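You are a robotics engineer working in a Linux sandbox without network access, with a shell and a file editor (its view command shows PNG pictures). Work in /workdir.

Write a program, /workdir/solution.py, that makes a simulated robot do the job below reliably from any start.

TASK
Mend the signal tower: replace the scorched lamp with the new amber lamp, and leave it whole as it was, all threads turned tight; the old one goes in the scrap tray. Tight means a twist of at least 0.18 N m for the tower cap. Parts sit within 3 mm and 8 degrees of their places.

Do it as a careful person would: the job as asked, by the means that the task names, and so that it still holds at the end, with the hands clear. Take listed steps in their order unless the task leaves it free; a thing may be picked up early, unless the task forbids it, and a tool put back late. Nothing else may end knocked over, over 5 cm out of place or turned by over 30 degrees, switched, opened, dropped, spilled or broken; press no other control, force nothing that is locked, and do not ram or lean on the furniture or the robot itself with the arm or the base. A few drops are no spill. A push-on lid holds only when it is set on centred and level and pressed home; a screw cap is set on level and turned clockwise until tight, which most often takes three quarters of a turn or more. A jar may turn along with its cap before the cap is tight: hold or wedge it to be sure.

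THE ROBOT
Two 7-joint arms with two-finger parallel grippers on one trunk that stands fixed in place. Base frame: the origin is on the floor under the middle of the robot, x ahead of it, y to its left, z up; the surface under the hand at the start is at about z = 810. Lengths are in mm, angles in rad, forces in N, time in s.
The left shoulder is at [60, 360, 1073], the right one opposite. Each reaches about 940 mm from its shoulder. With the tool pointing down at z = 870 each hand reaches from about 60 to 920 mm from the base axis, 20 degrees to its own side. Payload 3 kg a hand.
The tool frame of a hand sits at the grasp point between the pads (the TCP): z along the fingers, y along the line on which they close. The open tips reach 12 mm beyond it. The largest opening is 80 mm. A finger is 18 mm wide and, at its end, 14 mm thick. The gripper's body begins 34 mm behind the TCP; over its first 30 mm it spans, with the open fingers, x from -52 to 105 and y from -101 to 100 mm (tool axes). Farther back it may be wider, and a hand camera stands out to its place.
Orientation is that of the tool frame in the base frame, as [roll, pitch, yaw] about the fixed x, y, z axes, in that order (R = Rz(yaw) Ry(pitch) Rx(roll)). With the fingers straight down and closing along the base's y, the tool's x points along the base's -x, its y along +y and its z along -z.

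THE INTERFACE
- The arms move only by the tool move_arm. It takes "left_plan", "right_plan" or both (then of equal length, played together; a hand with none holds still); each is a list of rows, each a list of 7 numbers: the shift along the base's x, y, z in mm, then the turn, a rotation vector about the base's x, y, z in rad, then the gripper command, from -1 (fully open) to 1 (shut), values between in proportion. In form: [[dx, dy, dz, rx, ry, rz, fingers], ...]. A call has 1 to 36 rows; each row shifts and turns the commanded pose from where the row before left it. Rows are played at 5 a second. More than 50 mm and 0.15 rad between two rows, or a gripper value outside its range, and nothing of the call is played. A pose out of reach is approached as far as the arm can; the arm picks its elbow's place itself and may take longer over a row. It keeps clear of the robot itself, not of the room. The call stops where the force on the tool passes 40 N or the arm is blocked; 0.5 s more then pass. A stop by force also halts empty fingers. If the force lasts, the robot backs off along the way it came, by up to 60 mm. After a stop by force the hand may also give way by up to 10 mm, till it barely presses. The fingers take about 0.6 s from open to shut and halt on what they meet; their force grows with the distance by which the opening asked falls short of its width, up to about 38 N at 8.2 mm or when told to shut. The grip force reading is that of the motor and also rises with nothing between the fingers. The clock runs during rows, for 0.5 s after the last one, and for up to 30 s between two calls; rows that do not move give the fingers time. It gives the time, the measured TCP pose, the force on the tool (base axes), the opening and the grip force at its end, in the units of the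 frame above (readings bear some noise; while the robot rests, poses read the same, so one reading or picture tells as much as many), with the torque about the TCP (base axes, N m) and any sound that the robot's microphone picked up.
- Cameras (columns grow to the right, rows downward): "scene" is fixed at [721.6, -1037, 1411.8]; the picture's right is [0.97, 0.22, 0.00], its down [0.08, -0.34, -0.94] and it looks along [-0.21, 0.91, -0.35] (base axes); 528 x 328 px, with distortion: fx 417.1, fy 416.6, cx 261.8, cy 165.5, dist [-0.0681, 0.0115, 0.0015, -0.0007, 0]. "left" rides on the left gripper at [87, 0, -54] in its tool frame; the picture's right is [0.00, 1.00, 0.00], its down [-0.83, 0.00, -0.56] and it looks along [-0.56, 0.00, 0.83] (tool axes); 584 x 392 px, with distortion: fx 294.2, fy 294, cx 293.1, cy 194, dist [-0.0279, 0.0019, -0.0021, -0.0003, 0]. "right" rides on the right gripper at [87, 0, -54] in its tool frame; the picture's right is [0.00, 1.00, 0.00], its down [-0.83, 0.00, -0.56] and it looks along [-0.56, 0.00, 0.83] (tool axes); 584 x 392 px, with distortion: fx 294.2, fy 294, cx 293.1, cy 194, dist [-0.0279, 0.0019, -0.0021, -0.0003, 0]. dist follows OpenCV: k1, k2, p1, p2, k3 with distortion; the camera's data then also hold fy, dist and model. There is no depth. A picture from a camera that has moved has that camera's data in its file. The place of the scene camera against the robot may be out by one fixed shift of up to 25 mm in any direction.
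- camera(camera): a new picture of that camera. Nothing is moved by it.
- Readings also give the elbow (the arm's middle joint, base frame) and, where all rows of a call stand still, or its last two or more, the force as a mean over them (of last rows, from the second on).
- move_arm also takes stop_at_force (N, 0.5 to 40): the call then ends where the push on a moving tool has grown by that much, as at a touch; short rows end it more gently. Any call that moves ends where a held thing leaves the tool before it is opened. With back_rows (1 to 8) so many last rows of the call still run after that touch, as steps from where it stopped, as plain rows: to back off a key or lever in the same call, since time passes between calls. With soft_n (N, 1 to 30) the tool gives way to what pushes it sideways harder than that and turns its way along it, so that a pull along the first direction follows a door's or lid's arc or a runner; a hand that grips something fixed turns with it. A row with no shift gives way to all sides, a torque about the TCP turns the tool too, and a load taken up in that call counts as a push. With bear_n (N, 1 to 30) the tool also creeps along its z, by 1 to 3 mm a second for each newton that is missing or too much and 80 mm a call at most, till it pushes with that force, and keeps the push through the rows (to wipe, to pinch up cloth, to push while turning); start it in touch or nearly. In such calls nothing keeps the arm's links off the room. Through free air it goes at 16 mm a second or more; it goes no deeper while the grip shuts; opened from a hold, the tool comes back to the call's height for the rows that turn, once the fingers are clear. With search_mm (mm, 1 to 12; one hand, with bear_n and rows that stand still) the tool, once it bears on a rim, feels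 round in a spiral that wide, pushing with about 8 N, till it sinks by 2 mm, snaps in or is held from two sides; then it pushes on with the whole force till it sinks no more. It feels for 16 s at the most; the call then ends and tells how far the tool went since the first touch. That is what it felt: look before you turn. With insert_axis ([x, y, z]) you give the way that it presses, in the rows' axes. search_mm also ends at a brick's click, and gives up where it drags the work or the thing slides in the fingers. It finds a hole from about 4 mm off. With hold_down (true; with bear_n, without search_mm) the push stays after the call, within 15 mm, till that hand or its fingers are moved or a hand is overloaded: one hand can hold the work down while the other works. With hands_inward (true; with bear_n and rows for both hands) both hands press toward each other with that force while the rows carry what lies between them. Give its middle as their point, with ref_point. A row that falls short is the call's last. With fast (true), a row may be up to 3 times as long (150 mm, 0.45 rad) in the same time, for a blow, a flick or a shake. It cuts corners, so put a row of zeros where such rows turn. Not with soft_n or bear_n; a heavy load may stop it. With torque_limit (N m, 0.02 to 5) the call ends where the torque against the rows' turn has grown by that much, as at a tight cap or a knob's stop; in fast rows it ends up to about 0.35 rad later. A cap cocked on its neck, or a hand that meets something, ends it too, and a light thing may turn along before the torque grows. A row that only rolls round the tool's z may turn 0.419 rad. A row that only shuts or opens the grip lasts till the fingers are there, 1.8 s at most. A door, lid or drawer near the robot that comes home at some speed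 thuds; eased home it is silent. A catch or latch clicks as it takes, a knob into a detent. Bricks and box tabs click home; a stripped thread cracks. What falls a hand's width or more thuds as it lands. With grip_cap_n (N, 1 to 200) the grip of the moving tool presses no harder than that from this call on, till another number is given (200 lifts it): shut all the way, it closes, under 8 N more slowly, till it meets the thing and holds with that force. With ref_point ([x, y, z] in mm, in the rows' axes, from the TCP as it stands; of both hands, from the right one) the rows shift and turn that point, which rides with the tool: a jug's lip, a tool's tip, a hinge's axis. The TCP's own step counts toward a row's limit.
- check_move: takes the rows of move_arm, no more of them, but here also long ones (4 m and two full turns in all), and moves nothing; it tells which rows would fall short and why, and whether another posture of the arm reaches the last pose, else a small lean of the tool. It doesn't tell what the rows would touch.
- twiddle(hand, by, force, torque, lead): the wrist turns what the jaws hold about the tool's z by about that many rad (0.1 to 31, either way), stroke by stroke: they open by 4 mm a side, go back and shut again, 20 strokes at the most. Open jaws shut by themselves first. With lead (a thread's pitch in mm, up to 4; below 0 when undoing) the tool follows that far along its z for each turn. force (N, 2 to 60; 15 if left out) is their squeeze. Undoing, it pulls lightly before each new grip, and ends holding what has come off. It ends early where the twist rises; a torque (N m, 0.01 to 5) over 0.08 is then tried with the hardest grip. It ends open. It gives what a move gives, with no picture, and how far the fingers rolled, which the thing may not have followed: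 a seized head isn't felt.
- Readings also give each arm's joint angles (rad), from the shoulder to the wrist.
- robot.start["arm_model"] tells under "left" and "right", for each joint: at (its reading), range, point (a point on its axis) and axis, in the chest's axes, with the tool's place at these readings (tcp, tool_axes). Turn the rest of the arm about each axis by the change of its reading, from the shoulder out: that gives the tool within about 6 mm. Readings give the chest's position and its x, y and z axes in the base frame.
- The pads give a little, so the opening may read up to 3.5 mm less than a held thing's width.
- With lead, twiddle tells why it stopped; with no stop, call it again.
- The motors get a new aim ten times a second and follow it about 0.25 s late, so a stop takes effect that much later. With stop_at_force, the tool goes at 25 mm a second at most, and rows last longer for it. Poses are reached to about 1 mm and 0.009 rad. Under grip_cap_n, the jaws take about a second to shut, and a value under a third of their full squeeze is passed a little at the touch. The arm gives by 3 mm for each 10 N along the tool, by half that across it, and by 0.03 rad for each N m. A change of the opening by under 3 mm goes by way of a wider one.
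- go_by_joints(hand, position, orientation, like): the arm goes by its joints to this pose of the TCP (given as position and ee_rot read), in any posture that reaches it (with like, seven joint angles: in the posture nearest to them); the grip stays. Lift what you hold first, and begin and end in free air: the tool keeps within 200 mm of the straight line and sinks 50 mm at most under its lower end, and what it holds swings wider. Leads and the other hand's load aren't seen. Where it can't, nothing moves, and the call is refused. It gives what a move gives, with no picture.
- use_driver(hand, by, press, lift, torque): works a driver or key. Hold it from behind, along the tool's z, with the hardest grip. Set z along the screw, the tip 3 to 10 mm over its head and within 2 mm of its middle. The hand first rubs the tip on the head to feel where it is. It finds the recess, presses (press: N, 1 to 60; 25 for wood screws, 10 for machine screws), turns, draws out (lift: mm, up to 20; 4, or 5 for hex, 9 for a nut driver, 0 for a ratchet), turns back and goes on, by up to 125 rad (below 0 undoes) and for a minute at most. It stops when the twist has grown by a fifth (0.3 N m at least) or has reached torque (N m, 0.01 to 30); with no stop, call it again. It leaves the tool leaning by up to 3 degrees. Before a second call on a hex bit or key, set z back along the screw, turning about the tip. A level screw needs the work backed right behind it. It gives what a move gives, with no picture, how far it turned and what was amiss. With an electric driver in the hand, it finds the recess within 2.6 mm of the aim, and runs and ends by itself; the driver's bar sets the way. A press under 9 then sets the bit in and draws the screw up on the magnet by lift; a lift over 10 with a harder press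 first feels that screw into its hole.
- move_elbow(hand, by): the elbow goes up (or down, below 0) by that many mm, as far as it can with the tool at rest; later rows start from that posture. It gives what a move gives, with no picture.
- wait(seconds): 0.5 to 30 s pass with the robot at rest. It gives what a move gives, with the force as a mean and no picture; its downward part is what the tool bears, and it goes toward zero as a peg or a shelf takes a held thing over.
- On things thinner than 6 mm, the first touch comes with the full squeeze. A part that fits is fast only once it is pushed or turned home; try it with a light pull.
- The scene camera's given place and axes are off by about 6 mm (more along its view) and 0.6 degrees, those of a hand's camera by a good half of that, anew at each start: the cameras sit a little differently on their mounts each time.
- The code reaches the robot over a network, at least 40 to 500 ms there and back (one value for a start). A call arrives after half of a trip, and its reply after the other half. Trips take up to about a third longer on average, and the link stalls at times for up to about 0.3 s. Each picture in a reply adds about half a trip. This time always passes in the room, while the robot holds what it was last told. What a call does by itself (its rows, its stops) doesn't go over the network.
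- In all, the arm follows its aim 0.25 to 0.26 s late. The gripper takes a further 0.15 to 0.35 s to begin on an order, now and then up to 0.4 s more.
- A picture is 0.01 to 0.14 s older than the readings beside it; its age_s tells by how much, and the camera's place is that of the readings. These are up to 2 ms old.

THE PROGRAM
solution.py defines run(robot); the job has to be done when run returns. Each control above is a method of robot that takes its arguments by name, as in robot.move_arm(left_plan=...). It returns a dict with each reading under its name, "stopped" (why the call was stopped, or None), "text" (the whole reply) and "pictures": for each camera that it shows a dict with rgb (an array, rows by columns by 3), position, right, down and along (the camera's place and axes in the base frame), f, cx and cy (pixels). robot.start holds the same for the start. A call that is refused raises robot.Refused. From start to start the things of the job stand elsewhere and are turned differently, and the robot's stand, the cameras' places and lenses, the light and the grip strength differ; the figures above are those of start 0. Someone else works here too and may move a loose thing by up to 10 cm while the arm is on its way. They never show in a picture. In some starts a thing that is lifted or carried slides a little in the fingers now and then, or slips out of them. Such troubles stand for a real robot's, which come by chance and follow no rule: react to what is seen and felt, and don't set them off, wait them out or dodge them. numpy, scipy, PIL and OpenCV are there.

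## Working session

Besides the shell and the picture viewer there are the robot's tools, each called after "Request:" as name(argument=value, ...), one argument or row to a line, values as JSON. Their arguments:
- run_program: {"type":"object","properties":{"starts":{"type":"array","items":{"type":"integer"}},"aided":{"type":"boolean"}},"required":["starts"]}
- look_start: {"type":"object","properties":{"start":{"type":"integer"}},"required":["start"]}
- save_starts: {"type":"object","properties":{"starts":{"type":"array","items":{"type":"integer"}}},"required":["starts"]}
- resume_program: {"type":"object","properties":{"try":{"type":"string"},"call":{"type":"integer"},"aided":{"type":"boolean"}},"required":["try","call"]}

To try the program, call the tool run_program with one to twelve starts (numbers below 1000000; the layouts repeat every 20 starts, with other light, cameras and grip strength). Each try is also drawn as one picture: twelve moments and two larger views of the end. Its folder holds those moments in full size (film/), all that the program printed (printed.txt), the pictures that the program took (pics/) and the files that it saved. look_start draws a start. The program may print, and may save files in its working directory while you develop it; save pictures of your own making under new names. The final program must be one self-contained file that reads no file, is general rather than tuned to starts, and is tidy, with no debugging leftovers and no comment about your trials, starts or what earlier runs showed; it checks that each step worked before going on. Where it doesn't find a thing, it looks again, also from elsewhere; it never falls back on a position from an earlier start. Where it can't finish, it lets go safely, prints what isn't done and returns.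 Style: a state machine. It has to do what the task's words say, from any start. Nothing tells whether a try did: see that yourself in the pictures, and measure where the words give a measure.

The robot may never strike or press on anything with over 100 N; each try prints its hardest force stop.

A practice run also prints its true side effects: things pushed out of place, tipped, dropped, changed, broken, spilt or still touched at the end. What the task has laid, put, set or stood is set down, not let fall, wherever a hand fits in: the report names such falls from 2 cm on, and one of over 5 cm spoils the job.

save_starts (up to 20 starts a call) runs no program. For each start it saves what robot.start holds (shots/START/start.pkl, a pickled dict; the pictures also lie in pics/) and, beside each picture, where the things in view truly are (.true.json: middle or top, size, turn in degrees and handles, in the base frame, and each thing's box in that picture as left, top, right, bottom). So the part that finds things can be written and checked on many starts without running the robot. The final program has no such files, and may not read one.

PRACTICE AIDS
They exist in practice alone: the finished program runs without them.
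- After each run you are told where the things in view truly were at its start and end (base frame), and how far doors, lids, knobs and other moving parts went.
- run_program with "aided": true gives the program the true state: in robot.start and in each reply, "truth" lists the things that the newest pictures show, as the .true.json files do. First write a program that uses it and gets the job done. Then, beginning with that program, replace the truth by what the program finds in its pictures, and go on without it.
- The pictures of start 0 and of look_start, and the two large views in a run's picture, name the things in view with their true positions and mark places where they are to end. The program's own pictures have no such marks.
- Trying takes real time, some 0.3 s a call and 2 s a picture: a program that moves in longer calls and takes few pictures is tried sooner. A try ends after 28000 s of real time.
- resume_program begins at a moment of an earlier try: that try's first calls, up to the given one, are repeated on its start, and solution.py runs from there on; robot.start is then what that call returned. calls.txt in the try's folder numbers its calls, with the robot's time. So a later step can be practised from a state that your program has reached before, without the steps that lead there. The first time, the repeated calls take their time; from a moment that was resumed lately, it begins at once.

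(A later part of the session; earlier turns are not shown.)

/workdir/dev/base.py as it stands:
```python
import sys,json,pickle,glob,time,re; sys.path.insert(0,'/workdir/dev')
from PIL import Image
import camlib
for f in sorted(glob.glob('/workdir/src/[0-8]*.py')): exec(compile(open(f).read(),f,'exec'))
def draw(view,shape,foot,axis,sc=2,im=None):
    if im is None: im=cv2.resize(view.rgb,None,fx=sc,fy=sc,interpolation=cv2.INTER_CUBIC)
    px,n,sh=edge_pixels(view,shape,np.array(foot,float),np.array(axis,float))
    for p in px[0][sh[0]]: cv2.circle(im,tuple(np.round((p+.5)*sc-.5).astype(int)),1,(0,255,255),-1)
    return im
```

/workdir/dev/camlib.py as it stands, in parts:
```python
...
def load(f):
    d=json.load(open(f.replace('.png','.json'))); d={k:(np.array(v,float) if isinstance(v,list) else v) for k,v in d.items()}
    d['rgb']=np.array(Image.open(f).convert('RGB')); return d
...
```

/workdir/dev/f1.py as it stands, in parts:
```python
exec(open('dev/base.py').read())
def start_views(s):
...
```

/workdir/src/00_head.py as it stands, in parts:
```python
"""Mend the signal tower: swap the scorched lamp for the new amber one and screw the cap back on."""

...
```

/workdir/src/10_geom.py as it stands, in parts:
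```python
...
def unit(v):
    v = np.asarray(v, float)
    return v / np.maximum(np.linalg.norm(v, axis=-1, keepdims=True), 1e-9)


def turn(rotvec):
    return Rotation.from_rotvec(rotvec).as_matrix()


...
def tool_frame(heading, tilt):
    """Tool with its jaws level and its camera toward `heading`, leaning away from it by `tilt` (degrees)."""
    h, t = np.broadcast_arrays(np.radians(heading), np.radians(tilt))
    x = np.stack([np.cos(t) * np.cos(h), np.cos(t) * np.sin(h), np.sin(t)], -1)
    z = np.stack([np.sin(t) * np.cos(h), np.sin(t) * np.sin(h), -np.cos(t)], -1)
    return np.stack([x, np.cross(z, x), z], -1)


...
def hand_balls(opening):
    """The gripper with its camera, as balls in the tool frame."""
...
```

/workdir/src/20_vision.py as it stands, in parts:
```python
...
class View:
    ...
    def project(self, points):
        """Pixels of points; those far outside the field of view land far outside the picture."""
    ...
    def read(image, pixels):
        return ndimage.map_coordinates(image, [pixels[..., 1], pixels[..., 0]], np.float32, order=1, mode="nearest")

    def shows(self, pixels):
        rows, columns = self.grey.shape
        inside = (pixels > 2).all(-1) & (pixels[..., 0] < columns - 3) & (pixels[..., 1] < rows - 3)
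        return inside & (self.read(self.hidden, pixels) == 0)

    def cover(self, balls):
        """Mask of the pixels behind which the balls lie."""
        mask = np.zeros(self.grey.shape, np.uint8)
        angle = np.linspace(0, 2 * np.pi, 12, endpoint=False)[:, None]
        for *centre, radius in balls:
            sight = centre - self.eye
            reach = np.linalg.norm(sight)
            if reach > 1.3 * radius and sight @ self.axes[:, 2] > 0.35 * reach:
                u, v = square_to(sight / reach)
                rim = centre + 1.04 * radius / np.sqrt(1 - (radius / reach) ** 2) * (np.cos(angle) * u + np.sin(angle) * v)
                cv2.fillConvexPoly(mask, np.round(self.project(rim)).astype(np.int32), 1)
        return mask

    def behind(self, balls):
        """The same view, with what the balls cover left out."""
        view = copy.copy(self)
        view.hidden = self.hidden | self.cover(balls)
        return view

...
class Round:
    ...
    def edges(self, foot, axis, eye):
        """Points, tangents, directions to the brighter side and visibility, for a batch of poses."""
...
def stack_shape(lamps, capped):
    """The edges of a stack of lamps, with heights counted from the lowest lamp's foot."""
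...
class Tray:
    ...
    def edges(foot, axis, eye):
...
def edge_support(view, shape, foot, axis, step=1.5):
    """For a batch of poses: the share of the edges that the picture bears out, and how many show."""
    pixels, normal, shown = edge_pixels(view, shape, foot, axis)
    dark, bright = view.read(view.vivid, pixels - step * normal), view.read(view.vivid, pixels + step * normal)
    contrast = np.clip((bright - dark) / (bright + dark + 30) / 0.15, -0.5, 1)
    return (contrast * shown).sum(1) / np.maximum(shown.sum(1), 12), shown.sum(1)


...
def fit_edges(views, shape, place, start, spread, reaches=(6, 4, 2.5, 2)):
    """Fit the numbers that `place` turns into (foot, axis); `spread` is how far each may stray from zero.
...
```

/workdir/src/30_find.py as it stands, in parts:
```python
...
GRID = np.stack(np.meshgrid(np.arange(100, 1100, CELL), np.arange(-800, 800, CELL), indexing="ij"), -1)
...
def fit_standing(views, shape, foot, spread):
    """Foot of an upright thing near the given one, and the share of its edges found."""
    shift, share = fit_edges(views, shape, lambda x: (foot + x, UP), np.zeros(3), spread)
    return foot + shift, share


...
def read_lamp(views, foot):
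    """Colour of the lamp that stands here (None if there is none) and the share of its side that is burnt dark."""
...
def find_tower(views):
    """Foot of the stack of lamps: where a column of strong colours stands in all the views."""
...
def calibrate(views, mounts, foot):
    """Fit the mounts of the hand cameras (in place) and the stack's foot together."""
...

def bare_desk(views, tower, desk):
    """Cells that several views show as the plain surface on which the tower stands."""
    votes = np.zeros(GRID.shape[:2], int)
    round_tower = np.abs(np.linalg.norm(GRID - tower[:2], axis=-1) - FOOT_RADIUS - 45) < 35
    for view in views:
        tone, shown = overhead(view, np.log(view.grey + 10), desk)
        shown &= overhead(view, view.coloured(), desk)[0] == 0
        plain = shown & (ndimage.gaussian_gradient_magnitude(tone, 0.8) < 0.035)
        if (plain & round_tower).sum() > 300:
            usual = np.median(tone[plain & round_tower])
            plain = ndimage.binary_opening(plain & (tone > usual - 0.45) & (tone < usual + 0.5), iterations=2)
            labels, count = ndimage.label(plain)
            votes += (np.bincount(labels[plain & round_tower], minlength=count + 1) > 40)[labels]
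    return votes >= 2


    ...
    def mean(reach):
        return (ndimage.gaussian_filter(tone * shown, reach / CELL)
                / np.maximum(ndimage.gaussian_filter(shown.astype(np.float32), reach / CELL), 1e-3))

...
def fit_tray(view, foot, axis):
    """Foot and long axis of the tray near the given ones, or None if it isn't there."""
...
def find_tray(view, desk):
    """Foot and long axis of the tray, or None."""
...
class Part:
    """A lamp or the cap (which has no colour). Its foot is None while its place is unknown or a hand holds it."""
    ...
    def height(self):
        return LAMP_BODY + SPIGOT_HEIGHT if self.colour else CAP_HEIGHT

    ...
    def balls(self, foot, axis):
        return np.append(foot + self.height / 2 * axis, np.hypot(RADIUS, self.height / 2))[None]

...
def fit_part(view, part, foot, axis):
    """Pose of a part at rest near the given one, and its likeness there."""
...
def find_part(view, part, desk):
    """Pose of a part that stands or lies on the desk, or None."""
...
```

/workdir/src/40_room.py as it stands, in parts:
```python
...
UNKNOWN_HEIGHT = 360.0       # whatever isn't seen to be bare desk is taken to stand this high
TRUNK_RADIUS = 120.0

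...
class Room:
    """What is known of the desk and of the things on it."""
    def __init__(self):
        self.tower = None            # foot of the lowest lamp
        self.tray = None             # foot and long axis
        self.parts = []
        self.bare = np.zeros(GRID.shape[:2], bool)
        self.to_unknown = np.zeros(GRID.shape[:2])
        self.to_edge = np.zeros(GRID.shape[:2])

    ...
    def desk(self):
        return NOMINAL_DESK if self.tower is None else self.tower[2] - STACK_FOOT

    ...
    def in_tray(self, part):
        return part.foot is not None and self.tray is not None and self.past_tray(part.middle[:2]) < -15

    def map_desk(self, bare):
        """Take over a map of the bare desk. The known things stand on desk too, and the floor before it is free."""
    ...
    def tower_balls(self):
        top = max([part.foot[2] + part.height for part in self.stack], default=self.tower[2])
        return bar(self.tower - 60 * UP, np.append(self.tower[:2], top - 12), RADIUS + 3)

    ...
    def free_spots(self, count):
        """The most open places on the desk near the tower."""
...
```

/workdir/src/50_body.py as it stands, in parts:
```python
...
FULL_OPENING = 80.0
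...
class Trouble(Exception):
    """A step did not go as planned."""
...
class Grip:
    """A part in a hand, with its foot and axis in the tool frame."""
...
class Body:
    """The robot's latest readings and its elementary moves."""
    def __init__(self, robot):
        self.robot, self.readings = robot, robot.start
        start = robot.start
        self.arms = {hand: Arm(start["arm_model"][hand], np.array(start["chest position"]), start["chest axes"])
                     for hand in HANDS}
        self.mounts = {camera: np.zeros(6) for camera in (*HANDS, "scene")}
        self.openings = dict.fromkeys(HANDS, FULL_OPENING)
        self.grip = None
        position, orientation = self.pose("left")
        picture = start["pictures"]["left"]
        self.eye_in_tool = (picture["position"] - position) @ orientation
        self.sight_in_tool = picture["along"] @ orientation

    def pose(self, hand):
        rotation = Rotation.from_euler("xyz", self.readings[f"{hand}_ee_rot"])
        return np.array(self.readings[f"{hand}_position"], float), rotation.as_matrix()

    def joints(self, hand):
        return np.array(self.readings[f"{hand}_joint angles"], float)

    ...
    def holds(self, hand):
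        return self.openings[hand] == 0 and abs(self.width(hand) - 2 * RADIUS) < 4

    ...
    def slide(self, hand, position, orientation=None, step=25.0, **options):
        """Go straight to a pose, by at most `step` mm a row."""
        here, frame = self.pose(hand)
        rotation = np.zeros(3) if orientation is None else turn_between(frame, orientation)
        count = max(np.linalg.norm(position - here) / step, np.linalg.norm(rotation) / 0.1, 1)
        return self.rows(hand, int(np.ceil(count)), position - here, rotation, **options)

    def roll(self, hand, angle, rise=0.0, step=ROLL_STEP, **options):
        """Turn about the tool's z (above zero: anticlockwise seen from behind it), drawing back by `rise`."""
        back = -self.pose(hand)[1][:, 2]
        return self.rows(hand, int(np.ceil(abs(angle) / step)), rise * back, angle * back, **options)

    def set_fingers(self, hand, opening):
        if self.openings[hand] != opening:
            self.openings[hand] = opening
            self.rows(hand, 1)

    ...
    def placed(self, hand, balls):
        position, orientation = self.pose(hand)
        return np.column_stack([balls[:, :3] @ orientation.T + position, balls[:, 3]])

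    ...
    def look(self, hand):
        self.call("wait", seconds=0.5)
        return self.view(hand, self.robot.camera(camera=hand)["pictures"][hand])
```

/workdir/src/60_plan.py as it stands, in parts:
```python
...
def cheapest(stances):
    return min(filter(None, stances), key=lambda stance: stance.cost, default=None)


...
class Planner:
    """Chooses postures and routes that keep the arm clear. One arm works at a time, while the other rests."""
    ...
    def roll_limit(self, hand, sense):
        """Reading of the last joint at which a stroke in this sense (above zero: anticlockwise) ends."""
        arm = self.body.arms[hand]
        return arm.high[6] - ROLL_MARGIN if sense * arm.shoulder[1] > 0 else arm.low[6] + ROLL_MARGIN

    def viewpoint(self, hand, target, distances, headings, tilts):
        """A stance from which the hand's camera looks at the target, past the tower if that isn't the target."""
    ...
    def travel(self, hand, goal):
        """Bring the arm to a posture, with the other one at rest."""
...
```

```bash
cd /workdir; python3 - <<'E'
s=open('src/40_room.py').read()
s=s.replace("self.to_unknown = np.zeros(GRID.shape[:2])","self.to_unknown = np.maximum(OWN_SPACE - GRID[..., 0], 0)")
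s=s.replace("TRUNK_RADIUS = 120.0","OWN_SPACE = 300.0            # so far ahead of the robot nothing stands\nTRUNK_RADIUS = 120.0")
open('src/40_room.py','w').write(s)
s=open('src/50_body.py').read()
s=s.replace('''self.sight_in_tool = picture["along"] @ orientation''','''self.sight_in_tool = unit(picture["along"] - 0.15 * np.array(picture["down"])) @ orientation''')
open('src/50_body.py','w').write(s)
E
cat > src/70_job.py <<'E'


# ---------------------------------------------------------------- the job

GRIP_TILTS = (0, 20, -20, 32, -32, 40, 46)
DESK_LIFT, ROD_LIFT = 60.0, 22.0
TOUCH = 3.0                  # N
TIGHT = 0.36                 # N m: twice what counts as tight
MOST_TROUBLES = 14


class State(Enum):
    FIND = auto()
    SURVEY = auto()
    DECIDE = auto()
    SEARCH = auto()
    UNSCREW = auto()
    TAKE = auto()
    PARK = auto()
    SCRAP = auto()
    THREAD = auto()
    TIGHTEN = auto()
    INSPECT = auto()
    RECOVER = auto()
    LEAVE = auto()
    DONE = auto()


def heading_of(orientation):
    return np.degrees(np.arctan2(orientation[0, 1], -orientation[1, 1]))


def nominal_grip(hand, part, tilt):
    axis = UP @ tool_frame(0, tilt)
    return Grip(hand, part, -part.waist * axis, axis)


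class Job:
    """The state machine. DECIDE picks each step from where the things are, so a mishap only changes what comes next."""

    def __init__(self, robot):
        self.body, self.room = Body(robot), Room()
        self.planner = Planner(self.body, self.room)
        self.cap, self.new, self.old = Part("cap"), Part("new lamp", "amber"), None
        self.goal = []               # the parts of the mended tower, from the bottom up
        self.subject = None          # the part that the next step is about
        self.views = []              # the pictures of the survey
        self.hand = HANDS[0]         # the hand that worked last
        self.tight = self.mended = False
        self.troubles = 0

    def run(self):
        state = State.FIND
        while state is not State.DONE:
            try:
                state = getattr(self, state.name.lower())()
            except Trouble as trouble:
                print(f"{state.name}: {trouble}")
                self.troubles += 1
                state = State.RECOVER if self.troubles < MOST_TROUBLES else State.LEAVE

    # ---- looking

    def go(self, stance, what):
        if stance is None:
            raise Trouble(f"no clear place for a hand to {what}")
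        self.hand = stance.hand
        self.planner.travel(stance.hand, stance.hover)

    def look_at(self, target, hands=HANDS, distances=(220, 280, 340), headings=HEADINGS[::2], tilts=(0, 20, 45)):
        """A picture of the target from a clear place. A hand that holds a part keeps it upright."""
        grip = self.body.grip
        if grip:
            hands, tilts = [grip.hand], [grip.tilt]
        stances = [self.planner.viewpoint(hand, target, distances, headings, tilts) for hand in hands]
        self.go(cheapest(stances), "look from")
        return self.body.look(self.hand)

    def clear_of_held(self, view):
        grip = self.body.grip
        if grip is None:
            return view
        return view.behind(self.body.placed(grip.hand, grip.part.balls(grip.foot, grip.axis)))

    def notice(self, view):
        """Bring the places of the tray and the loose parts up to date, as far as the picture shows them."""
        room, grip = self.room, self.body.grip
        view = self.clear_of_held(view).behind(room.tower_balls())
        if room.tray and edge_support(view, Tray, *room.tray)[1][0] > 70:
            room.tray = fit_tray(view, *room.tray)
        room.tray = room.tray or find_tray(view, room.desk)
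        for part in room.parts:
            if grip and part is grip.part or room.on_rod(part):
                continue
            if part.foot is not None and view.shows_whole(part.shape, part.foot, part.axis):
                *pose, likeness = fit_part(view, part, part.foot, part.axis)
                part.foot, part.axis = pose if likeness > 0.5 else (None, None)
            if part.foot is None:
                part.foot, part.axis = find_part(view, part, room.desk) or (None, None)

    def check_tower(self, view):
        """Fit the tower with the parts believed to be on it, and check that the top one is."""
        room, stack = self.room, self.room.stack
        lamps = [part for part in stack if part.colour]
        view, shape = self.clear_of_held(view), stack_shape(len(lamps), self.cap in stack)
        foot, share = fit_standing([view], shape, room.tower, [5, 5, 0.01])
        if share < 0.5:
            raise Trouble("the tower doesn't look as it should")
        for part in stack:
            part.foot = part.foot + foot - room.tower
        room.tower = foot

    def check_grip(self, view):
        """Measure how the part sits in the hand, since it may have slid."""
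        grip = self.body.grip
        if not self.body.holds(grip.hand):
            raise Trouble(f"the {grip.part.name} is no longer in the hand")
        position, orientation = self.body.pose(grip.hand)
        middle = grip.foot + grip.part.waist * grip.axis

        def in_tool(x):
            axis = turn([0, x[3], 0]) @ grip.axis
            return middle + x[:3] - grip.part.waist * axis, axis

        def place(x):
            foot, axis = in_tool(x)
            return position + orientation @ foot, orientation @ axis

        x, share = fit_edges([view], grip.part.shape, place, np.zeros(4), [2, 0.5, 2, 0.02], (16, 9, 5, 3, 2))
        if share < 0.4:
            raise Trouble(f"can't make out the {grip.part.name} in the hand")
        grip.foot, grip.axis = in_tool(x * [1, 0, 1, 1])

    # ---- stances

    def lift_for(self, foot):
        """How far a part with this foot is lifted to be free."""
        on_rod = np.linalg.norm((foot - self.room.tower)[:2]) < 12
        return self.room.rod_top + ROD_LIFT - foot[2] if on_rod else DESK_LIFT

    def put_stance(self, grip, feet, opening=FULL_OPENING, extra=0.0):
        """The best stance to stand the gripped part on one of these places."""
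        index, heading = (a.ravel() for a in np.meshgrid(np.arange(len(feet)), HEADINGS))
        orientations = tool_frame(heading, grip.tilt)
        return self.planner.stance(grip.hand, np.array(feet)[index] - orientations @ grip.foot, orientations,
                                   self.lift_for(feet[0]), hand_balls(opening), grip.part,
                                   np.broadcast_to(extra, len(feet))[index])

    def seat_stance(self, grip):
        return self.put_stance(grip, [self.room.seat(self.goal.index(grip.part))])

    def tray_stance(self, grip):
        foot, axis = self.room.tray
        shifts = np.array([(0, 0), (-14, 0), (14, 0), (0, -10), (0, 10)])
        feet = foot + TRAY_FLOOR * UP + shifts @ [axis, np.cross(UP, axis)]
        return self.put_stance(grip, feet, 2 * RADIUS + 12, np.abs(shifts).sum(1) / 60)

    def spot_stance(self, grip):
        for spot in self.room.free_spots(12):
            stance = self.put_stance(grip, [spot])
            if stance and stance.cost < 2.5:
                return stance
        return None

    def grip_stance(self, part):
        """The stance and grip with which to take a part, chosen with an eye to where it has to go."""
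        room, options = self.room, []
        for hand in HANDS:
            for tilt in GRIP_TILTS:
                grip = nominal_grip(hand, part, tilt)
                stance = self.put_stance(grip, [part.foot])
                if stance:
                    options.append((stance.cost + 0.15 * (hand != self.hand), stance, grip))
        best = (np.inf, None, None)
        for cost, stance, grip in sorted(options, key=lambda option: option[0]):
            if cost < best[0]:
                if part is self.old:
                    onward = self.tray_stance(grip)
                else:
                    onward = self.spot_stance(grip) if room.on_rod(part) else self.seat_stance(grip)
                cost += onward.cost if onward else 8
                if cost < best[0]:
                    best = (cost, stance, grip)
        return best[1:]

    def cap_stance(self, sense):
        """A stance over the cap with room to turn the hand all round, at the start of a stroke in this sense."""
        angle = np.radians(HEADINGS)
        sweep = np.column_stack([95 * np.cos(angle), 95 * np.sin(angle), 0 * angle - 60, 0 * angle + 22])
        orientations = tool_frame(HEADINGS, 0)
        positions = np.tile(self.cap.foot + self.cap.waist * UP, (len(HEADINGS), 1))
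        return cheapest(self.planner.stance(hand, positions, orientations, DESK_LIFT,
                                            np.vstack([hand_balls(FULL_OPENING), sweep]), self.cap,
                                            0.15 * (hand != self.hand), self.planner.roll_limit(hand, -sense))
                        for hand in HANDS)

    # ---- handling

    def come_down(self, position, orientation):
        """Move over a pose and go straight down to it, stopping at any touch."""
        body, hand = self.body, self.hand
        body.slide(hand, np.append(position[:2], body.pose(hand)[0][2]), orientation, stop_at_force=2 * TOUCH)
        if body.slide(hand, position, orientation, stop_at_force=2 * TOUCH):
            raise Trouble("the hand met something on its way down")

    def close_on(self, part):
        self.body.set_fingers(self.hand, 0)
        if not self.body.holds(self.hand):
            raise Trouble(f"the fingers didn't close on the {part.name}")

    def take_up(self, part):
        """Lift the part that the fingers have closed on."""
        body, hand = self.body, self.hand
        position, orientation = body.pose(hand)
        lift = self.lift_for(part.foot)
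        options = {"soft_n": 2, "step": 8} if self.room.on_rod(part) else {}
        foot = (part.foot - position) @ orientation * [1, 0, 1]
        body.grip = Grip(hand, part, foot, part.axis @ orientation)
        part.foot = part.axis = None
        if body.slide(hand, position + lift * UP, **options) or not body.holds(hand):
            raise Trouble(f"the {part.name} didn't come up with the hand")

    def held_foot(self):
        position, orientation = self.body.pose(self.hand)
        return position + orientation @ self.body.grip.foot

    def hold_over(self, xy, height):
        """Hold the part upright with its foot over a place."""
        body, grip = self.body, self.body.grip
        orientation = tool_frame(heading_of(body.pose(self.hand)[1]), grip.tilt)
        if body.slide(self.hand, np.append(xy, height) - orientation @ grip.foot, orientation, stop_at_force=2 * TOUCH):
            raise Trouble(f"the {grip.part.name} was stopped in the air")

    def lower(self, level, **options):
        """Lower the part till it touches; returns how far its foot then is above the level."""
        body, hand = self.body, self.hand
        target = body.pose(hand)[0] + (level - 5 - self.held_foot()[2]) * UP
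        stopped = body.slide(hand, target, step=3, stop_at_force=TOUCH, **options)
        if not body.holds(hand):
            raise Trouble(f"the {body.grip.part.name} slipped out")
        if not stopped:
            raise Trouble(f"the {body.grip.part.name} came down on nothing")
        return self.held_foot()[2] - level

    def let_go(self, foot, opening=FULL_OPENING):
        """Open the fingers, note where the part now stands, and lift the hand clear of it."""
        body, hand, part = self.body, self.hand, self.body.grip.part
        body.set_fingers(hand, opening)
        body.grip, part.foot, part.axis = None, foot, UP
        if body.slide(hand, body.pose(hand)[0] + self.lift_for(foot) * UP, stop_at_force=2 * TOUCH):
            raise Trouble(f"the hand caught on something as it left the {part.name}")
        body.set_fingers(hand, FULL_OPENING)

    def set_down(self, stance, opening=FULL_OPENING):
        """Stand the held part where the stance has it, unless something has come into the way."""
        body, room, grip = self.body, self.room, self.body.grip
        foot = stance.position + stance.orientation @ grip.foot
        self.go(stance, "set a part down")
        view = body.look(self.hand)
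        self.check_grip(view)
        self.notice(view)
        if any(np.linalg.norm((part.middle - foot)[:2]) < 2 * RADIUS + 10 for part in room.loose):
            raise Trouble("something has come to stand on the chosen place")
        self.hold_over(foot[:2], foot[2] + DESK_LIFT - 10)
        if self.lower(foot[2]) > 5:
            raise Trouble(f"the {grip.part.name} met something before it was down")
        self.let_go(np.append(self.held_foot()[:2], foot[2]), opening)
        self.notice(body.look(self.hand))

    def stroke(self, sense):
        """The angle that the hand can still turn in this sense."""
        return sense * abs(self.planner.roll_limit(self.hand, sense) - self.body.joints(self.hand)[6])

    def reach_for_cap(self, sense):
        """Bring an open hand down round the cap on the rod."""
        body = self.body
        stance = self.cap_stance(sense)
        self.go(stance, "turn the cap")
        body.set_fingers(self.hand, FULL_OPENING)
        self.check_tower(body.look(self.hand))
        self.come_down(self.cap.foot + self.cap.waist * UP, stance.orientation)

    def centre_on_cap(self):
        body = self.body
        body.slide(self.hand, self.cap.foot + self.cap.waist * UP, tool_frame(heading_of(body.pose(self.hand)[1]), 0))

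    def twist(self):
        """The clockwise twist that the hand holds on the cap."""
        readings = []
        for _ in range(3):
            self.body.call("wait", seconds=0.5)
            readings.append(self.body.readings[f"{self.hand}_moment"][2])
        return np.mean(readings)

    # ---- the states

    def find(self):
        """Find the tower, in the first pictures or from other places at that height."""
        body, room = self.body, self.room
        self.views = [body.view(camera, body.robot.start["pictures"][camera]) for camera in (*HANDS, "scene")]
        room.tower = find_tower(self.views)
        self.views.pop()
        for x, y in ((600, 100), (600, -200), (600, 400), (800, 0), (600, -500), (400, 0)):
            if room.tower is None:
                self.views.append(self.look_at(np.array([x, y, NOMINAL_DESK]), distances=[520], tilts=[20]))
                room.tower = find_tower(self.views[-1:])
        if room.tower is None:
            return State.LEAVE
        room.tower[2] = NOMINAL_DESK + STACK_FOOT
        return State.SURVEY

    def survey(self):
        """Look at the tower from all round with both hands: this sets the cameras right and maps the desk."""
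        body, room = self.body, self.room
        lamps = [Part("lamp", "any", room.seat(level), UP) for level in range(LAMP_COUNT)]
        self.cap.foot, self.cap.axis = room.seat(LAMP_COUNT), UP
        room.parts = [*lamps, self.cap, self.new]
        for view in self.views:
            self.notice(view)
        close = []
        for hand, side in (("right", -1), ("left", 1)):
            for heading, tilt in ((-130, 0), (100, 0), (-10, 65)):
                room.map_desk(bare_desk(self.views, room.tower, room.desk, 1))
                close.append(self.look_at(room.seat(2.5), [hand], (200, 240, 280, 320, 360),
                                          side * (heading + np.arange(-30, 31, 15)), [tilt]))
                self.views.append(close[-1])
        room.tower, share = calibrate(close, [body.mounts[hand] for hand in HANDS], room.tower)
        if share < 0.6:
            raise Trouble("the views of the tower don't agree")
        burns = []
        for level, lamp in enumerate(lamps):
            lamp.foot = room.seat(level)
            lamp.colour, burn = read_lamp(close, lamp.foot)
            lamp.name = f"{lamp.colour} lamp"
            burns.append(burn)
        if not all(lamp.colour for lamp in lamps) or max(burns) < 0.08:
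            raise Trouble("can't tell the lamps' colours, or which one is scorched")
        self.cap.foot = room.seat(LAMP_COUNT)
        self.old = lamps[np.argmax(burns)]
        self.old.name, self.old.burnt = "scorched lamp", True
        self.goal = [self.new if lamp is self.old else lamp for lamp in lamps] + [self.cap]
        for view in close:
            self.notice(view)
        room.map_desk(bare_desk(self.views, room.tower, room.desk, 2))
        return State.DECIDE

    def decide(self):
        room, grip = self.room, self.body.grip
        if not self.goal:
            return State.SURVEY if room.tower is not None else State.FIND
        stack = room.stack
        sound = stack == self.goal[:len(stack)]
        wanted = self.goal[len(stack)] if sound and stack != self.goal else None
        if grip:
            if grip.part is self.old and room.tray:
                return State.SCRAP
            return State.THREAD if grip.part is wanted else State.PARK
        if not room.tray or any(part.foot is None for part in room.parts):
            return State.SEARCH
        if not sound:
            self.subject = stack[-1]
            return State.UNSCREW if self.subject is self.cap else State.TAKE
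        self.subject = wanted if room.in_tray(self.old) else self.old
        if self.subject:
            return State.TAKE
        return State.INSPECT if self.tight else State.TIGHTEN

    def search(self):
        """Look over the desk from one place after another till everything is found."""
        room = self.room
        for shift in ((0, 150), (0, -200), (-120, 0), (120, 0), (0, 350), (0, -400)):
            self.notice(self.look_at(np.append(room.tower[:2] + shift, room.desk), distances=(340, 420, 500)))
            if room.tray and all(part.foot is not None for part in room.parts):
                return State.DECIDE
        raise Trouble("not everything was found")

    def unscrew(self):
        body, cap = self.body, self.cap
        self.tight = False
        self.reach_for_cap(1)
        for _ in range(10):
            self.close_on(cap)
            angle = self.stroke(1)
            rise = THREAD_PITCH * angle / (2 * np.pi)
            if body.roll(self.hand, angle, rise):
                raise Trouble("the cap won't turn")
            cap.foot = cap.foot + rise * UP
            if not body.rows(self.hand, 5, 5 * UP, stop_at_force=TOUCH):
                cap.foot = np.append(cap.foot[:2], body.pose(self.hand)[0][2] - cap.waist)
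                self.take_up(cap)
                return State.DECIDE
            body.set_fingers(self.hand, FULL_OPENING)
            body.roll(self.hand, -angle)
            self.centre_on_cap()
        raise Trouble("the cap doesn't come off")

    def take(self):
        body, room, part = self.body, self.room, self.subject
        stance, grip = self.grip_stance(part)
        self.go(stance, f"take the {part.name}")
        body.set_fingers(self.hand, FULL_OPENING)
        planned, view = part.foot, body.look(self.hand)
        if room.on_rod(part):
            self.check_tower(view)
        else:
            self.notice(view)
        if part.foot is None or np.linalg.norm(part.foot - planned) > 8:
            return State.DECIDE
        self.come_down(part.foot - stance.orientation @ grip.foot, stance.orientation)
        self.close_on(part)
        self.take_up(part)
        return State.DECIDE

    def park(self):
        stance = self.spot_stance(self.body.grip)
        if stance is None:
            raise Trouble("no free place on the desk")
        self.set_down(stance)
        return State.DECIDE

    def scrap(self):
        room, grip = self.room, self.body.grip
        self.notice(self.look_at(room.tray[0]))
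        stance = room.tray and self.tray_stance(grip)
        if not stance:
            return State.PARK
        self.set_down(stance, 2 * RADIUS + 12)
        return State.DECIDE

    def thread(self):
        """Lower the held part over the rod till it sits on the one below."""
        body, room, grip = self.body, self.room, self.body.grip
        stance = self.seat_stance(grip)
        if stance is None:
            return State.PARK
        level = self.goal.index(grip.part)
        self.check_tower(self.look_at(room.seat(level), headings=heading_of(stance.orientation) + np.array([-20, 0, 20])))
        self.go(self.seat_stance(grip), f"set the {grip.part.name} on")
        self.check_grip(body.look(self.hand))
        seat = room.seat(level)
        self.hold_over(seat[:2], room.rod_top + 4)
        gap = self.lower(seat[2], soft_n=1)
        if gap > 6:
            raise Trouble(f"the {grip.part.name} doesn't go down the rod")
        self.let_go(seat + (grip.part is self.cap) * gap * UP)
        self.check_tower(body.look(self.hand))
        return State.DECIDE

    def tighten(self):
        body, cap = self.body, self.cap
        self.reach_for_cap(-1)
        for _ in range(10):
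            self.close_on(cap)
            angle = self.stroke(-1)
            rise = THREAD_PITCH * angle / (2 * np.pi)
            stopped = body.roll(self.hand, angle, rise, step=0.1, torque_limit=0.2)
            while stopped and self.twist() < TIGHT:
                body.roll(self.hand, -0.05)
            if stopped:
                break
            cap.foot = cap.foot + rise * UP
            body.set_fingers(self.hand, FULL_OPENING)
            body.roll(self.hand, -angle)
            self.centre_on_cap()
        else:
            raise Trouble("the cap doesn't get tight")
        self.tight = True
        body.set_fingers(self.hand, FULL_OPENING)
        body.slide(self.hand, body.pose(self.hand)[0] + DESK_LIFT * UP)
        return State.DECIDE

    def inspect(self):
        self.check_tower(self.look_at(self.room.seat(2.5), tilts=[0, 65]))
        self.mended = True
        return State.LEAVE

    def recover(self):
        return State.DONE

    def leave(self):
        for hand in HANDS:
            self.planner.travel(hand, self.planner.rest[hand])
        return State.DONE


def run(robot):
    Job(robot).run()
E
python3 - <<'E'
s=open('/workdir/src/30_find.py').read()
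s=s.replace('def bare_desk(views, tower, desk):\n    """Cells that several views show','def bare_desk(views, tower, desk, least):\n    """Cells that at least so many views show').replace("votes >= 2","votes >= least")
open('/workdir/src/30_find.py','w').write(s)
s=open('/workdir/src/20_vision.py').read()
s=s.replace('''    def cover(self''','''    def shows_whole(self, shape, foot, axis):
        """Whether a thing in this pose would be near, and nearly all in sight."""
        points, _, _, facing = shape.edges(foot[None], axis[None], self.eye)
        return np.linalg.norm(foot - self.eye) < 520 and self.shows(self.project(points[facing])).mean() > 0.8

    def cover(self''')
open('/workdir/src/20_vision.py','w').write(s)
E
cat > src/90_dev.py <<'E'


# ---- dev trailer
import os, pickle, time, traceback
np.set_printoptions(precision=1, suppress=True, linewidth=200)
_D = {"n": 0, "truth": {}, "t0": time.time()}


def _log(*a):
    print(f"[{_D['n']:3d} {time.time() - _D['t0']:4.0f}s]", *a)


def _true(name):
    name = {"cap": "tower cap", "new lamp": "amber lamp"}.get(name, name)
    return _D["truth"].get(name)


def _grab(reply):
    for t in reply.get("truth") or []:
        if "centre" in t:
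            _D["truth"][t["name"]] = t


class _Robot:
    def __init__(self, robot):
        self._r, self.start, self.Refused = robot, robot.start, robot.Refused
        _grab(robot.start)

    def __getattr__(self, name):
        def call(**k):
            reply = getattr(self._r, name)(**k)
            _D["n"] += 1
            _grab(reply)
            h = k.get("hand") or ("left" if "left_plan" in k else "right" if "right_plan" in k else None)
            if name == "go_by_joints":
                d = np.abs(np.array(reply[h + "_joint angles"]) - k["like"]).max()
                _log("  J", h, np.array(k["position"]), "dq %.2f" % d, np.round(reply[h + "_joint angles"], 2).tolist(), reply["stopped"] or "")
            elif name == "move_arm":
                rows = np.array(k[h + "_plan"])
                o = {a: b for a, b in k.items() if "plan" not in a}
                _log("  M", h[0], len(rows), rows[:, :3].sum(0), "r%.2f" % np.linalg.norm(rows[:, 3:6].sum(0)), "->", reply[h + "_position"], "F", reply[h + "_contact_force"],
                     "Mz", reply[h + "_moment"][2], "w", reply[h + "_width"], " ".join(f"{a[:6]}={b}" for a, b in o.items()), (reply["stopped"] or "")[8:110])
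            elif name == "camera":
                _log("  C", k["camera"])
            return reply
        return call


def _wrap(name, after=None, before=False):
    f = getattr(Job, name)

    def g(self, *a, **k):
        if before:
            _log(name.upper(), getattr(self.subject, "name", "") if name == "take" else "")
        r = f(self, *a, **k)
        if after:
            after(self, r)
        return r
    setattr(Job, name, g)


def _err(name, middle, axis):
    t = _true(name)
    return "" if t is None else f"err {middle - t['centre']} tilt {np.degrees(np.arccos(np.clip(axis[2], -1, 1))):.1f}/{t['tilt']}"


def _parts(job, r=None):
    _log("   parts:", "; ".join(f"{p.name} " + ("?" if p.foot is None else f"{p.foot} {_err(p.name, p.middle, p.axis)}") for p in job.room.parts if not job.room.on_rod(p)),
         "tray", job.room.tray and job.room.tray[0])


def _tower(job, r=None):
    t = _true("blue lamp")
    _log("   tower", job.room.tower, t and job.room.tower + [0, 0, 21.5] - t["centre"])


def _grip(job, r=None):
    g = job.body.grip
    p, R = job.body.pose(g.hand)
    _log("   grip", g.foot, "tilt %.1f" % g.tilt, _err(g.part.name, p + R @ (g.foot + g.part.height / 2 * g.axis), R @ g.axis))


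def _survey(job, r):
    _tower(job)
    _log("   mounts", {h: (m * [1, 1, 1, 1000, 1000, 1000]).round(1).tolist() for h, m in job.body.mounts.items() if h != "scene"}, [p.name for p in job.goal])
    cv2.imwrite("map.png", (job.room.bare * 128 + (job.room.to_unknown > 0) * 127).astype(np.uint8)[::-1, ::-1])


def _dump(job, r=None):
    state = dict(room=job.room.__dict__, mounts=job.body.mounts, grip=job.body.grip and job.body.grip.__dict__, hand=job.hand, tight=job.tight,
                 goal=job.goal, cap=job.cap, new=job.new, old=job.old, openings=job.body.openings)
    def plain(x):
        if isinstance(x, Part): return ("part", x.name)
        if isinstance(x, dict): return {k: plain(v) for k, v in x.items()}
        if isinstance(x, list): return [plain(v) for v in x]
        return x
    state = plain(state)
    state["parts"] = [p.__dict__ for p in job.room.parts]
    for k in ("to_unknown", "to_edge"): state["room"][k] = state["room"][k].astype(np.float16)
    pickle.dump(state, open(f"state{_D['n']:03d}.pkl", "wb"))


def _load(job, path):
    state = pickle.load(open(path, "rb"))
    parts = {p["name"]: Part(**p) for p in state["parts"]}
    def back(x):
        if isinstance(x, tuple) and isinstance(x[0], str): return parts[x[1]]
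        if isinstance(x, dict): return {k: back(v) for k, v in x.items()}
        if isinstance(x, list): return [back(v) for v in x]
        return x.astype(float) if isinstance(x, np.ndarray) and x.dtype == np.float16 else x
    state = back(state)
    job.room.__dict__.update(state["room"])
    for h in HANDS: job.body.mounts[h][:] = state["mounts"][h]
    job.body.openings.update(state["openings"])
    job.body.grip = state["grip"] and Grip(**state["grip"])
    for k in ("hand", "tight", "goal", "cap", "new", "old"): setattr(job, k, state[k])


for _s in State:
    if _s.name not in ("DONE", "DECIDE"):
        _wrap(_s.name.lower(), before=True)
_wrap("decide", _dump)
_wrap("notice", _parts)
_wrap("check_tower", _tower)
_wrap("check_grip", _grip)
_wrap("survey", _survey)
_wrap("twist", lambda job, r: _log("   twist %.3f" % r))
_go = Job.go
def _go2(self, stance, what):
    if stance:
        _log("  go", what, stance.hand, "h%.0f" % heading_of(stance.orientation), "t%.0f" % np.degrees(np.arctan2(stance.orientation[2, 0], -stance.orientation[2, 2])), "cost %.2f" % stance.cost)
    _go(self, stance, what)
Job.go = _go2


def run(robot):
    job = Job(_Robot(robot))
    try:
        job.run()
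    except Exception:
        _log(traceback.format_exc())
    _log("END mended", job.mended, "troubles", job.troubles, "t", job.body.readings["t"])
E
cat > dev/build.sh <<'E'
#!/bin/bash
cd /workdir
if [ "$1" = final ]; then cat src/[0-8]*.py > solution.py; else cat src/[0-9]*.py $1 > solution.py; fi
python3 -m py_compile solution.py && rm -rf __pycache__
E
chmod +x dev/build.sh; dev/build.sh
cat > dev/fake.py <<'E'
# kinematic dry run up to the first camera call
exec(open('dev/base.py').read())
class R:
    class Refused(Exception): pass
    def __init__(s,n): s.start=pickle.load(open(f'shots/{n}/start.pkl','rb')); s.st=dict(s.start,stopped=None)
    def go_by_joints(s,hand,position,orientation,like):
        print(' J',hand,np.round(position),np.round(like,2)); s.st=dict(s.st,**{hand+'_position':position,hand+'_ee_rot':orientation,hand+'_joint angles':like}); return s.st
    def wait(s,seconds): return s.st
    def camera(s,camera): return s.start
for n in map(int,sys.argv[1:]):
    t=time.time(); j=Job(R(n)); j.find(); print(j.planner.rest, time.time()-t)
    try: j.survey()
    except Trouble as e: print(e)
    print(time.time()-t)
E
python3 dev/fake.py 0 5
```

```text
{'left': array([-0.03807847, -0.76078033, -0.08426455,  2.22657314, -0.05834949,
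        1.67387898, -0.10477377]), 'right': array([-0.0379422 , -0.76075496, -0.08418277,  2.22667137, -0.05825568,
        1.67375365, -0.10488151])} 2.6003189086914062
 J left [ 360.  414. 1273.] [-0.04 -0.76 -0.08  2.23 -0.06  1.67 -0.1 ]
 J right [ 576.   79. 1117.] [0.71 0.39 0.   1.42 0.   1.34 1.05]
 J right [ 576.   79. 1117.] [ 0.7   0.39  0.    1.41  0.    1.34 -0.17]
 J right [ 525.   78. 1117.] [ 0.8   0.27  0.13  1.64 -0.62  1.34 -0.67]
 J right [ 468.  119. 1164.] [ 0.89  0.15  0.26  1.87 -1.24  1.34 -1.18]
 J right [ 468.  119. 1044.] [ 0.9   0.3   0.25  1.95 -1.33  1.28 -0.96]
 J right [ 468.  119. 1094.] [ 0.89  0.23  0.25  1.93 -1.29  1.3  -1.05]
 J right [ 515. -244. 1214.] [ 0.43 -0.27  0.08  2.08 -0.67  1.49 -0.58]
 J right [ 360. -414. 1273.] [-0.04 -0.76 -0.08  2.23 -0.06  1.67 -0.1 ]
 J left [ 576.   79. 1117.] [ 0.5   0.09 -0.    1.83  0.    1.22  0.85]
 J left [ 576.   79. 1117.] [ 0.5   0.09 -0.    1.84  0.    1.22 -0.37]
 J left [ 522.   86. 1092.] [ 0.81 -0.04 -0.09  2.12 -0.7   1.17 -0.69]
 J left [ 468.   41. 1094.] [ 1.12 -0.17 -0.17  2.41 -1.39  1.12 -1.01]
 J left [ 468.   41. 1044.] [ 1.12 -0.08 -0.18  2.43 -1.44  1.08 -0.88]
25.34376049041748
{'left': array([-0.03810327, -0.76070185, -0.08424135,  2.22657324, -0.05832107,
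        1.67390028, -0.10464578]), 'right': array([-0.03789643, -0.76084798, -0.08404752,  2.22655148, -0.05832731,
        1.6738788 , -0.10483712])} 1.8343379497528076
 J left [ 360.  414. 1273.] [-0.04 -0.76 -0.08  2.23 -0.06  1.67 -0.1 ]
 J right [ 595.   77. 1152.] [ 0.68  0.45  0.01  1.24 -0.    1.46  1.56]
 J right [ 630.   77. 1117.] [ 0.65  0.56 -0.    1.15 -0.    1.43  1.53]
 J right [ 545.   77. 1202.] [ 0.72  0.32  0.02  1.31 -0.01  1.51 -1.18]
 J right [ 630.   77. 1117.] [ 0.65  0.56 -0.    1.15 -0.    1.43 -1.27]
 J right [ 586.   71. 1122.] [ 0.75  0.39  0.11  1.47 -0.64  1.35 -1.25]
 J right [ 522.  116. 1164.] [ 0.84  0.22  0.23  1.79 -1.27  1.27 -1.22]
 J right [ 522.  116. 1044.] [ 0.85  0.36  0.21  1.87 -1.37  1.22 -1.  ]
 J right [ 522.  116. 1094.] [ 0.84  0.29  0.22  1.85 -1.33  1.24 -1.09]
 J right [ 538. -257. 1221.] [ 0.4  -0.24  0.07  2.04 -0.69  1.46 -0.6 ]
 J right [ 360. -414. 1273.] [-0.04 -0.76 -0.08  2.23 -0.06  1.67 -0.1 ]
 J left [ 630.   77. 1117.] [ 0.46  0.25 -0.    1.63  0.    1.27  0.81]
 J left [ 630.   77. 1117.] [ 0.46  0.25 -0.    1.62  0.    1.27 -0.41]
 J left [ 584.   86. 1098.] [ 0.76  0.09 -0.11  1.96 -0.72  1.15 -0.72]
 J left [ 522.   37. 1094.] [ 1.07 -0.06 -0.22  2.3  -1.43  1.03 -1.03]
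 J left [ 522.   37. 1044.] [ 1.06  0.02 -0.23  2.32 -1.49  1.   -0.91]
25.09377384185791
```

Request:
run_program(
  starts=[0],
  aided=true,
)

```text
start 0: the program ran to its end; ended at 123 s after 61 calls; force stops 0; side effects: st cap is still touched; picture: runs/008_start0/film.png
truly, at the start (base frame, mm): blue lamp middle [580.0, 80.0, 916.0], turned -90.0 degrees; green lamp middle [580.0, 80.0, 954.0], turned -90.0 degrees; amber lamp middle [638.0, 248.0, 831.0], turned -41.0 degrees; red lamp middle [580.0, 80.0, 1030.0], turned -90.0 degrees; tower cap middle [580.0, 80.0, 1059.0], turned -90.0 degrees; scorched lamp middle [580.0, 80.0, 992.0], turned -90.0 degrees; scrap tray top [600.0, -150.0, 814.0], turned -93.0 degrees; near mouse wheel middle [800.0, 214.0, 1142.0], turned to 0.0 degrees (shut 0.0, open 360.0); near mouse middle [818.0, 237.0, 1137.0], turned -128.0 degrees; near computer button middle [758.0, 208.0, 1048.0], slid to -0.0 (shut 0.0, open 2.0); scrap tray middle [600.0, -150.0, 825.0], turned -93.0 degrees; stabiliser button middle [789.0, 346.0, 879.0], slid to -0.0 (shut 0.0, open 2.0); signal tower base middle [580.0, 80.0, 937.0], turned -90.0 degrees
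truly, at the end (base frame, mm): blue lamp middle [580.0, 80.0, 917.0], turned -90.0 degrees; green lamp middle [580.0, 80.0, 954.0], turned -90.0 degrees; amber lamp middle [638.0, 248.0, 831.0], turned -41.0 degrees; red lamp middle [580.0, 80.0, 1030.0], turned -90.0 degrees; tower cap middle [581.0, 81.0, 1098.0], turned -172.0 degrees; scorched lamp middle [580.0, 80.0, 992.0], turned -90.0 degrees; scrap tray top [600.0, -150.0, 814.0], turned -93.0 degrees; signal tower base middle [580.0, 80.0, 937.0], turned -90.0 degrees; near mouse middle [818.0, 237.0, 1137.0], turned -128.0 degrees; scrap tray middle [600.0, -150.0, 825.0], turned -93.0 degrees; keyboard middle [830.0, -110.0, 823.0], turned -88.0 degrees
truly, parts that move: near mouse wheel turns from 0 (shut) to 360 (open) degrees: 0 at the start, 0 to 0 on the way, 0 at the end; near computer button slides from 0 (shut) to 2 (open) mm: -0 at the start, -0 to -0 on the way, -0 at the end; stabiliser button slides from 0 (shut) to 2 (open) mm: -0 at the start, -0 to -0 on the way, -0 at the end
  
[ 42  119s]   M l 5 [0. 0. 5.] r0.00 -> [579.7, 79.1, 1064.8] F [-4.0, -0.5, 0.1] Mz -0.01 w 49.2 stop_a=3.0 in row 3 (left hand): the force on the tool changed by as much as was asked; the commanded pose now li
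[ 43  121s]   M l 1 [0. 0. 0.] r0.00 -> [581.1, 79.7, 1065.2] F [0.4, 0.0, -0.1] Mz 0.01 w 80.0  
[ 44  123s]   M l 13 [0. 0. 0.] r4.74 -> [580.8, 79.9, 1065.2] F [0.5, -0.8, -0.3] Mz 0.04 w 80.0  
[ 45  124s]   M l 1 [ 0.  -0.  -0.4] r0.01 -> [580.9, 79.9, 1065.1] F [-0.3, 0.1, -0.1] Mz -0.01 w 80.0  
[ 46  128s]   M l 1 [0. 0. 0.] r0.00 -> [580.6, 79.4, 1065.1] F [-0.2, 0.7, -0.3] Mz -0.02 w 48.9  
[ 47  139s]   M l 13 [-0.   0.   0.8] r4.74 -> [580.0, 79.3, 1065.8] F [-3.8, -1.2, -0.9] Mz 0.04 w 48.9  
[ 48  143s]   M l 5 [0. 0. 5.] r0.00 -> [580.1, 79.3, 1065.8] F [-3.7, -0.9, -0.2] Mz 0.02 w 48.9 stop_a=3.0 in row 4 (left hand): the force on the tool changed by as much as was asked; the commanded pose now li
[ 49  144s]   M l 1 [0. 0. 0.] r0.00 -> [580.8, 79.6, 1066.0] F [0.4, 0.1, -1.2] Mz 0.01 w 79.9  
[ 50  146s]   M l 13 [0. 0. 0.] r4.74 -> [580.4, 79.7, 1065.5] F [-0.4, -0.5, -0.4] Mz 0.03 w 79.9  
[ 51  147s]   M l 1 [0.4 0.2 0. ] r0.00 -> [581.6, 79.9, 1065.4] F [-0.4, -0.2, -0.8] Mz 0.01 w 79.9  
[ 52  151s]   M l 1 [0. 0. 0.] r0.00 -> [581.1, 79.1, 1065.3] F [1.7, -2.7, 0.4] Mz 0.01 w 49.7  
[ 53  160s]   M l 13 [ 0.  -0.   0.8] r4.73 -> [580.5, 78.8, 1067.0] F [-5.0, 0.2, 0.7] Mz 0.04 w 49.7  
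[ 54  163s]   M l 5 [0. 0. 5.] r0.00 -> [580.1, 79.7, 1068.8] F [-0.6, -0.2, 0.2] Mz 0.01 w 49.7 stop_a=3.0 in row 4 (left hand): the force on the tool changed by as much as was asked; the commanded pose now li
[ 55  164s]   M l 1 [0. 0. 0.] r0.00 -> [581.1, 79.8, 1068.5] F [-0.1, 0.1, -0.3] Mz 0.01 w 79.8  
[ 56  166s]   M l 13 [0. 0. 0.] r4.73 -> [581.1, 79.7, 1069.0] F [0.2, -0.5, 0.3] Mz 0.01 w 79.8  
[ 57  166s]   M l 1 [-0.3  0.2 -2.7] r0.01 -> [581.1, 79.7, 1066.3] F [0.7, -0.4, -0.2] Mz -0.02 w 79.8  
[ 58  169s]   M l 1 [0. 0. 0.] r0.00 -> [580.7, 79.8, 1066.1] F [-1.1, -0.5, -0.3] Mz 0.0 w 49.2  
[ 59  175s]   M l 13 [0.  0.  0.8] r4.74 -> [580.4, 79.8, 1067.6] F [-3.6, 0.1, 0.5] Mz -0.01 w 49.2  
[ 60  178s]   M l 5 [0. 0. 5.] r0.00 -> [580.5, 80.2, 1072.2] F [-0.2, -0.4, -0.7] Mz 0.0 w 49.2 stop_a=3.0 
[ 61  180s]   M l 4 [ 0.   0.  29.6] r0.00 -> [580.4, 80.6, 1101.8] F [0.7, 0.2, -0.4] Mz 0.02 w 49.2 soft_n=2 
[ 61  180s] PARK 
PARK: no free place on the desk
[ 61  182s] RECOVER 
[ 61  182s] END mended False troubles 1 t 122.9
```

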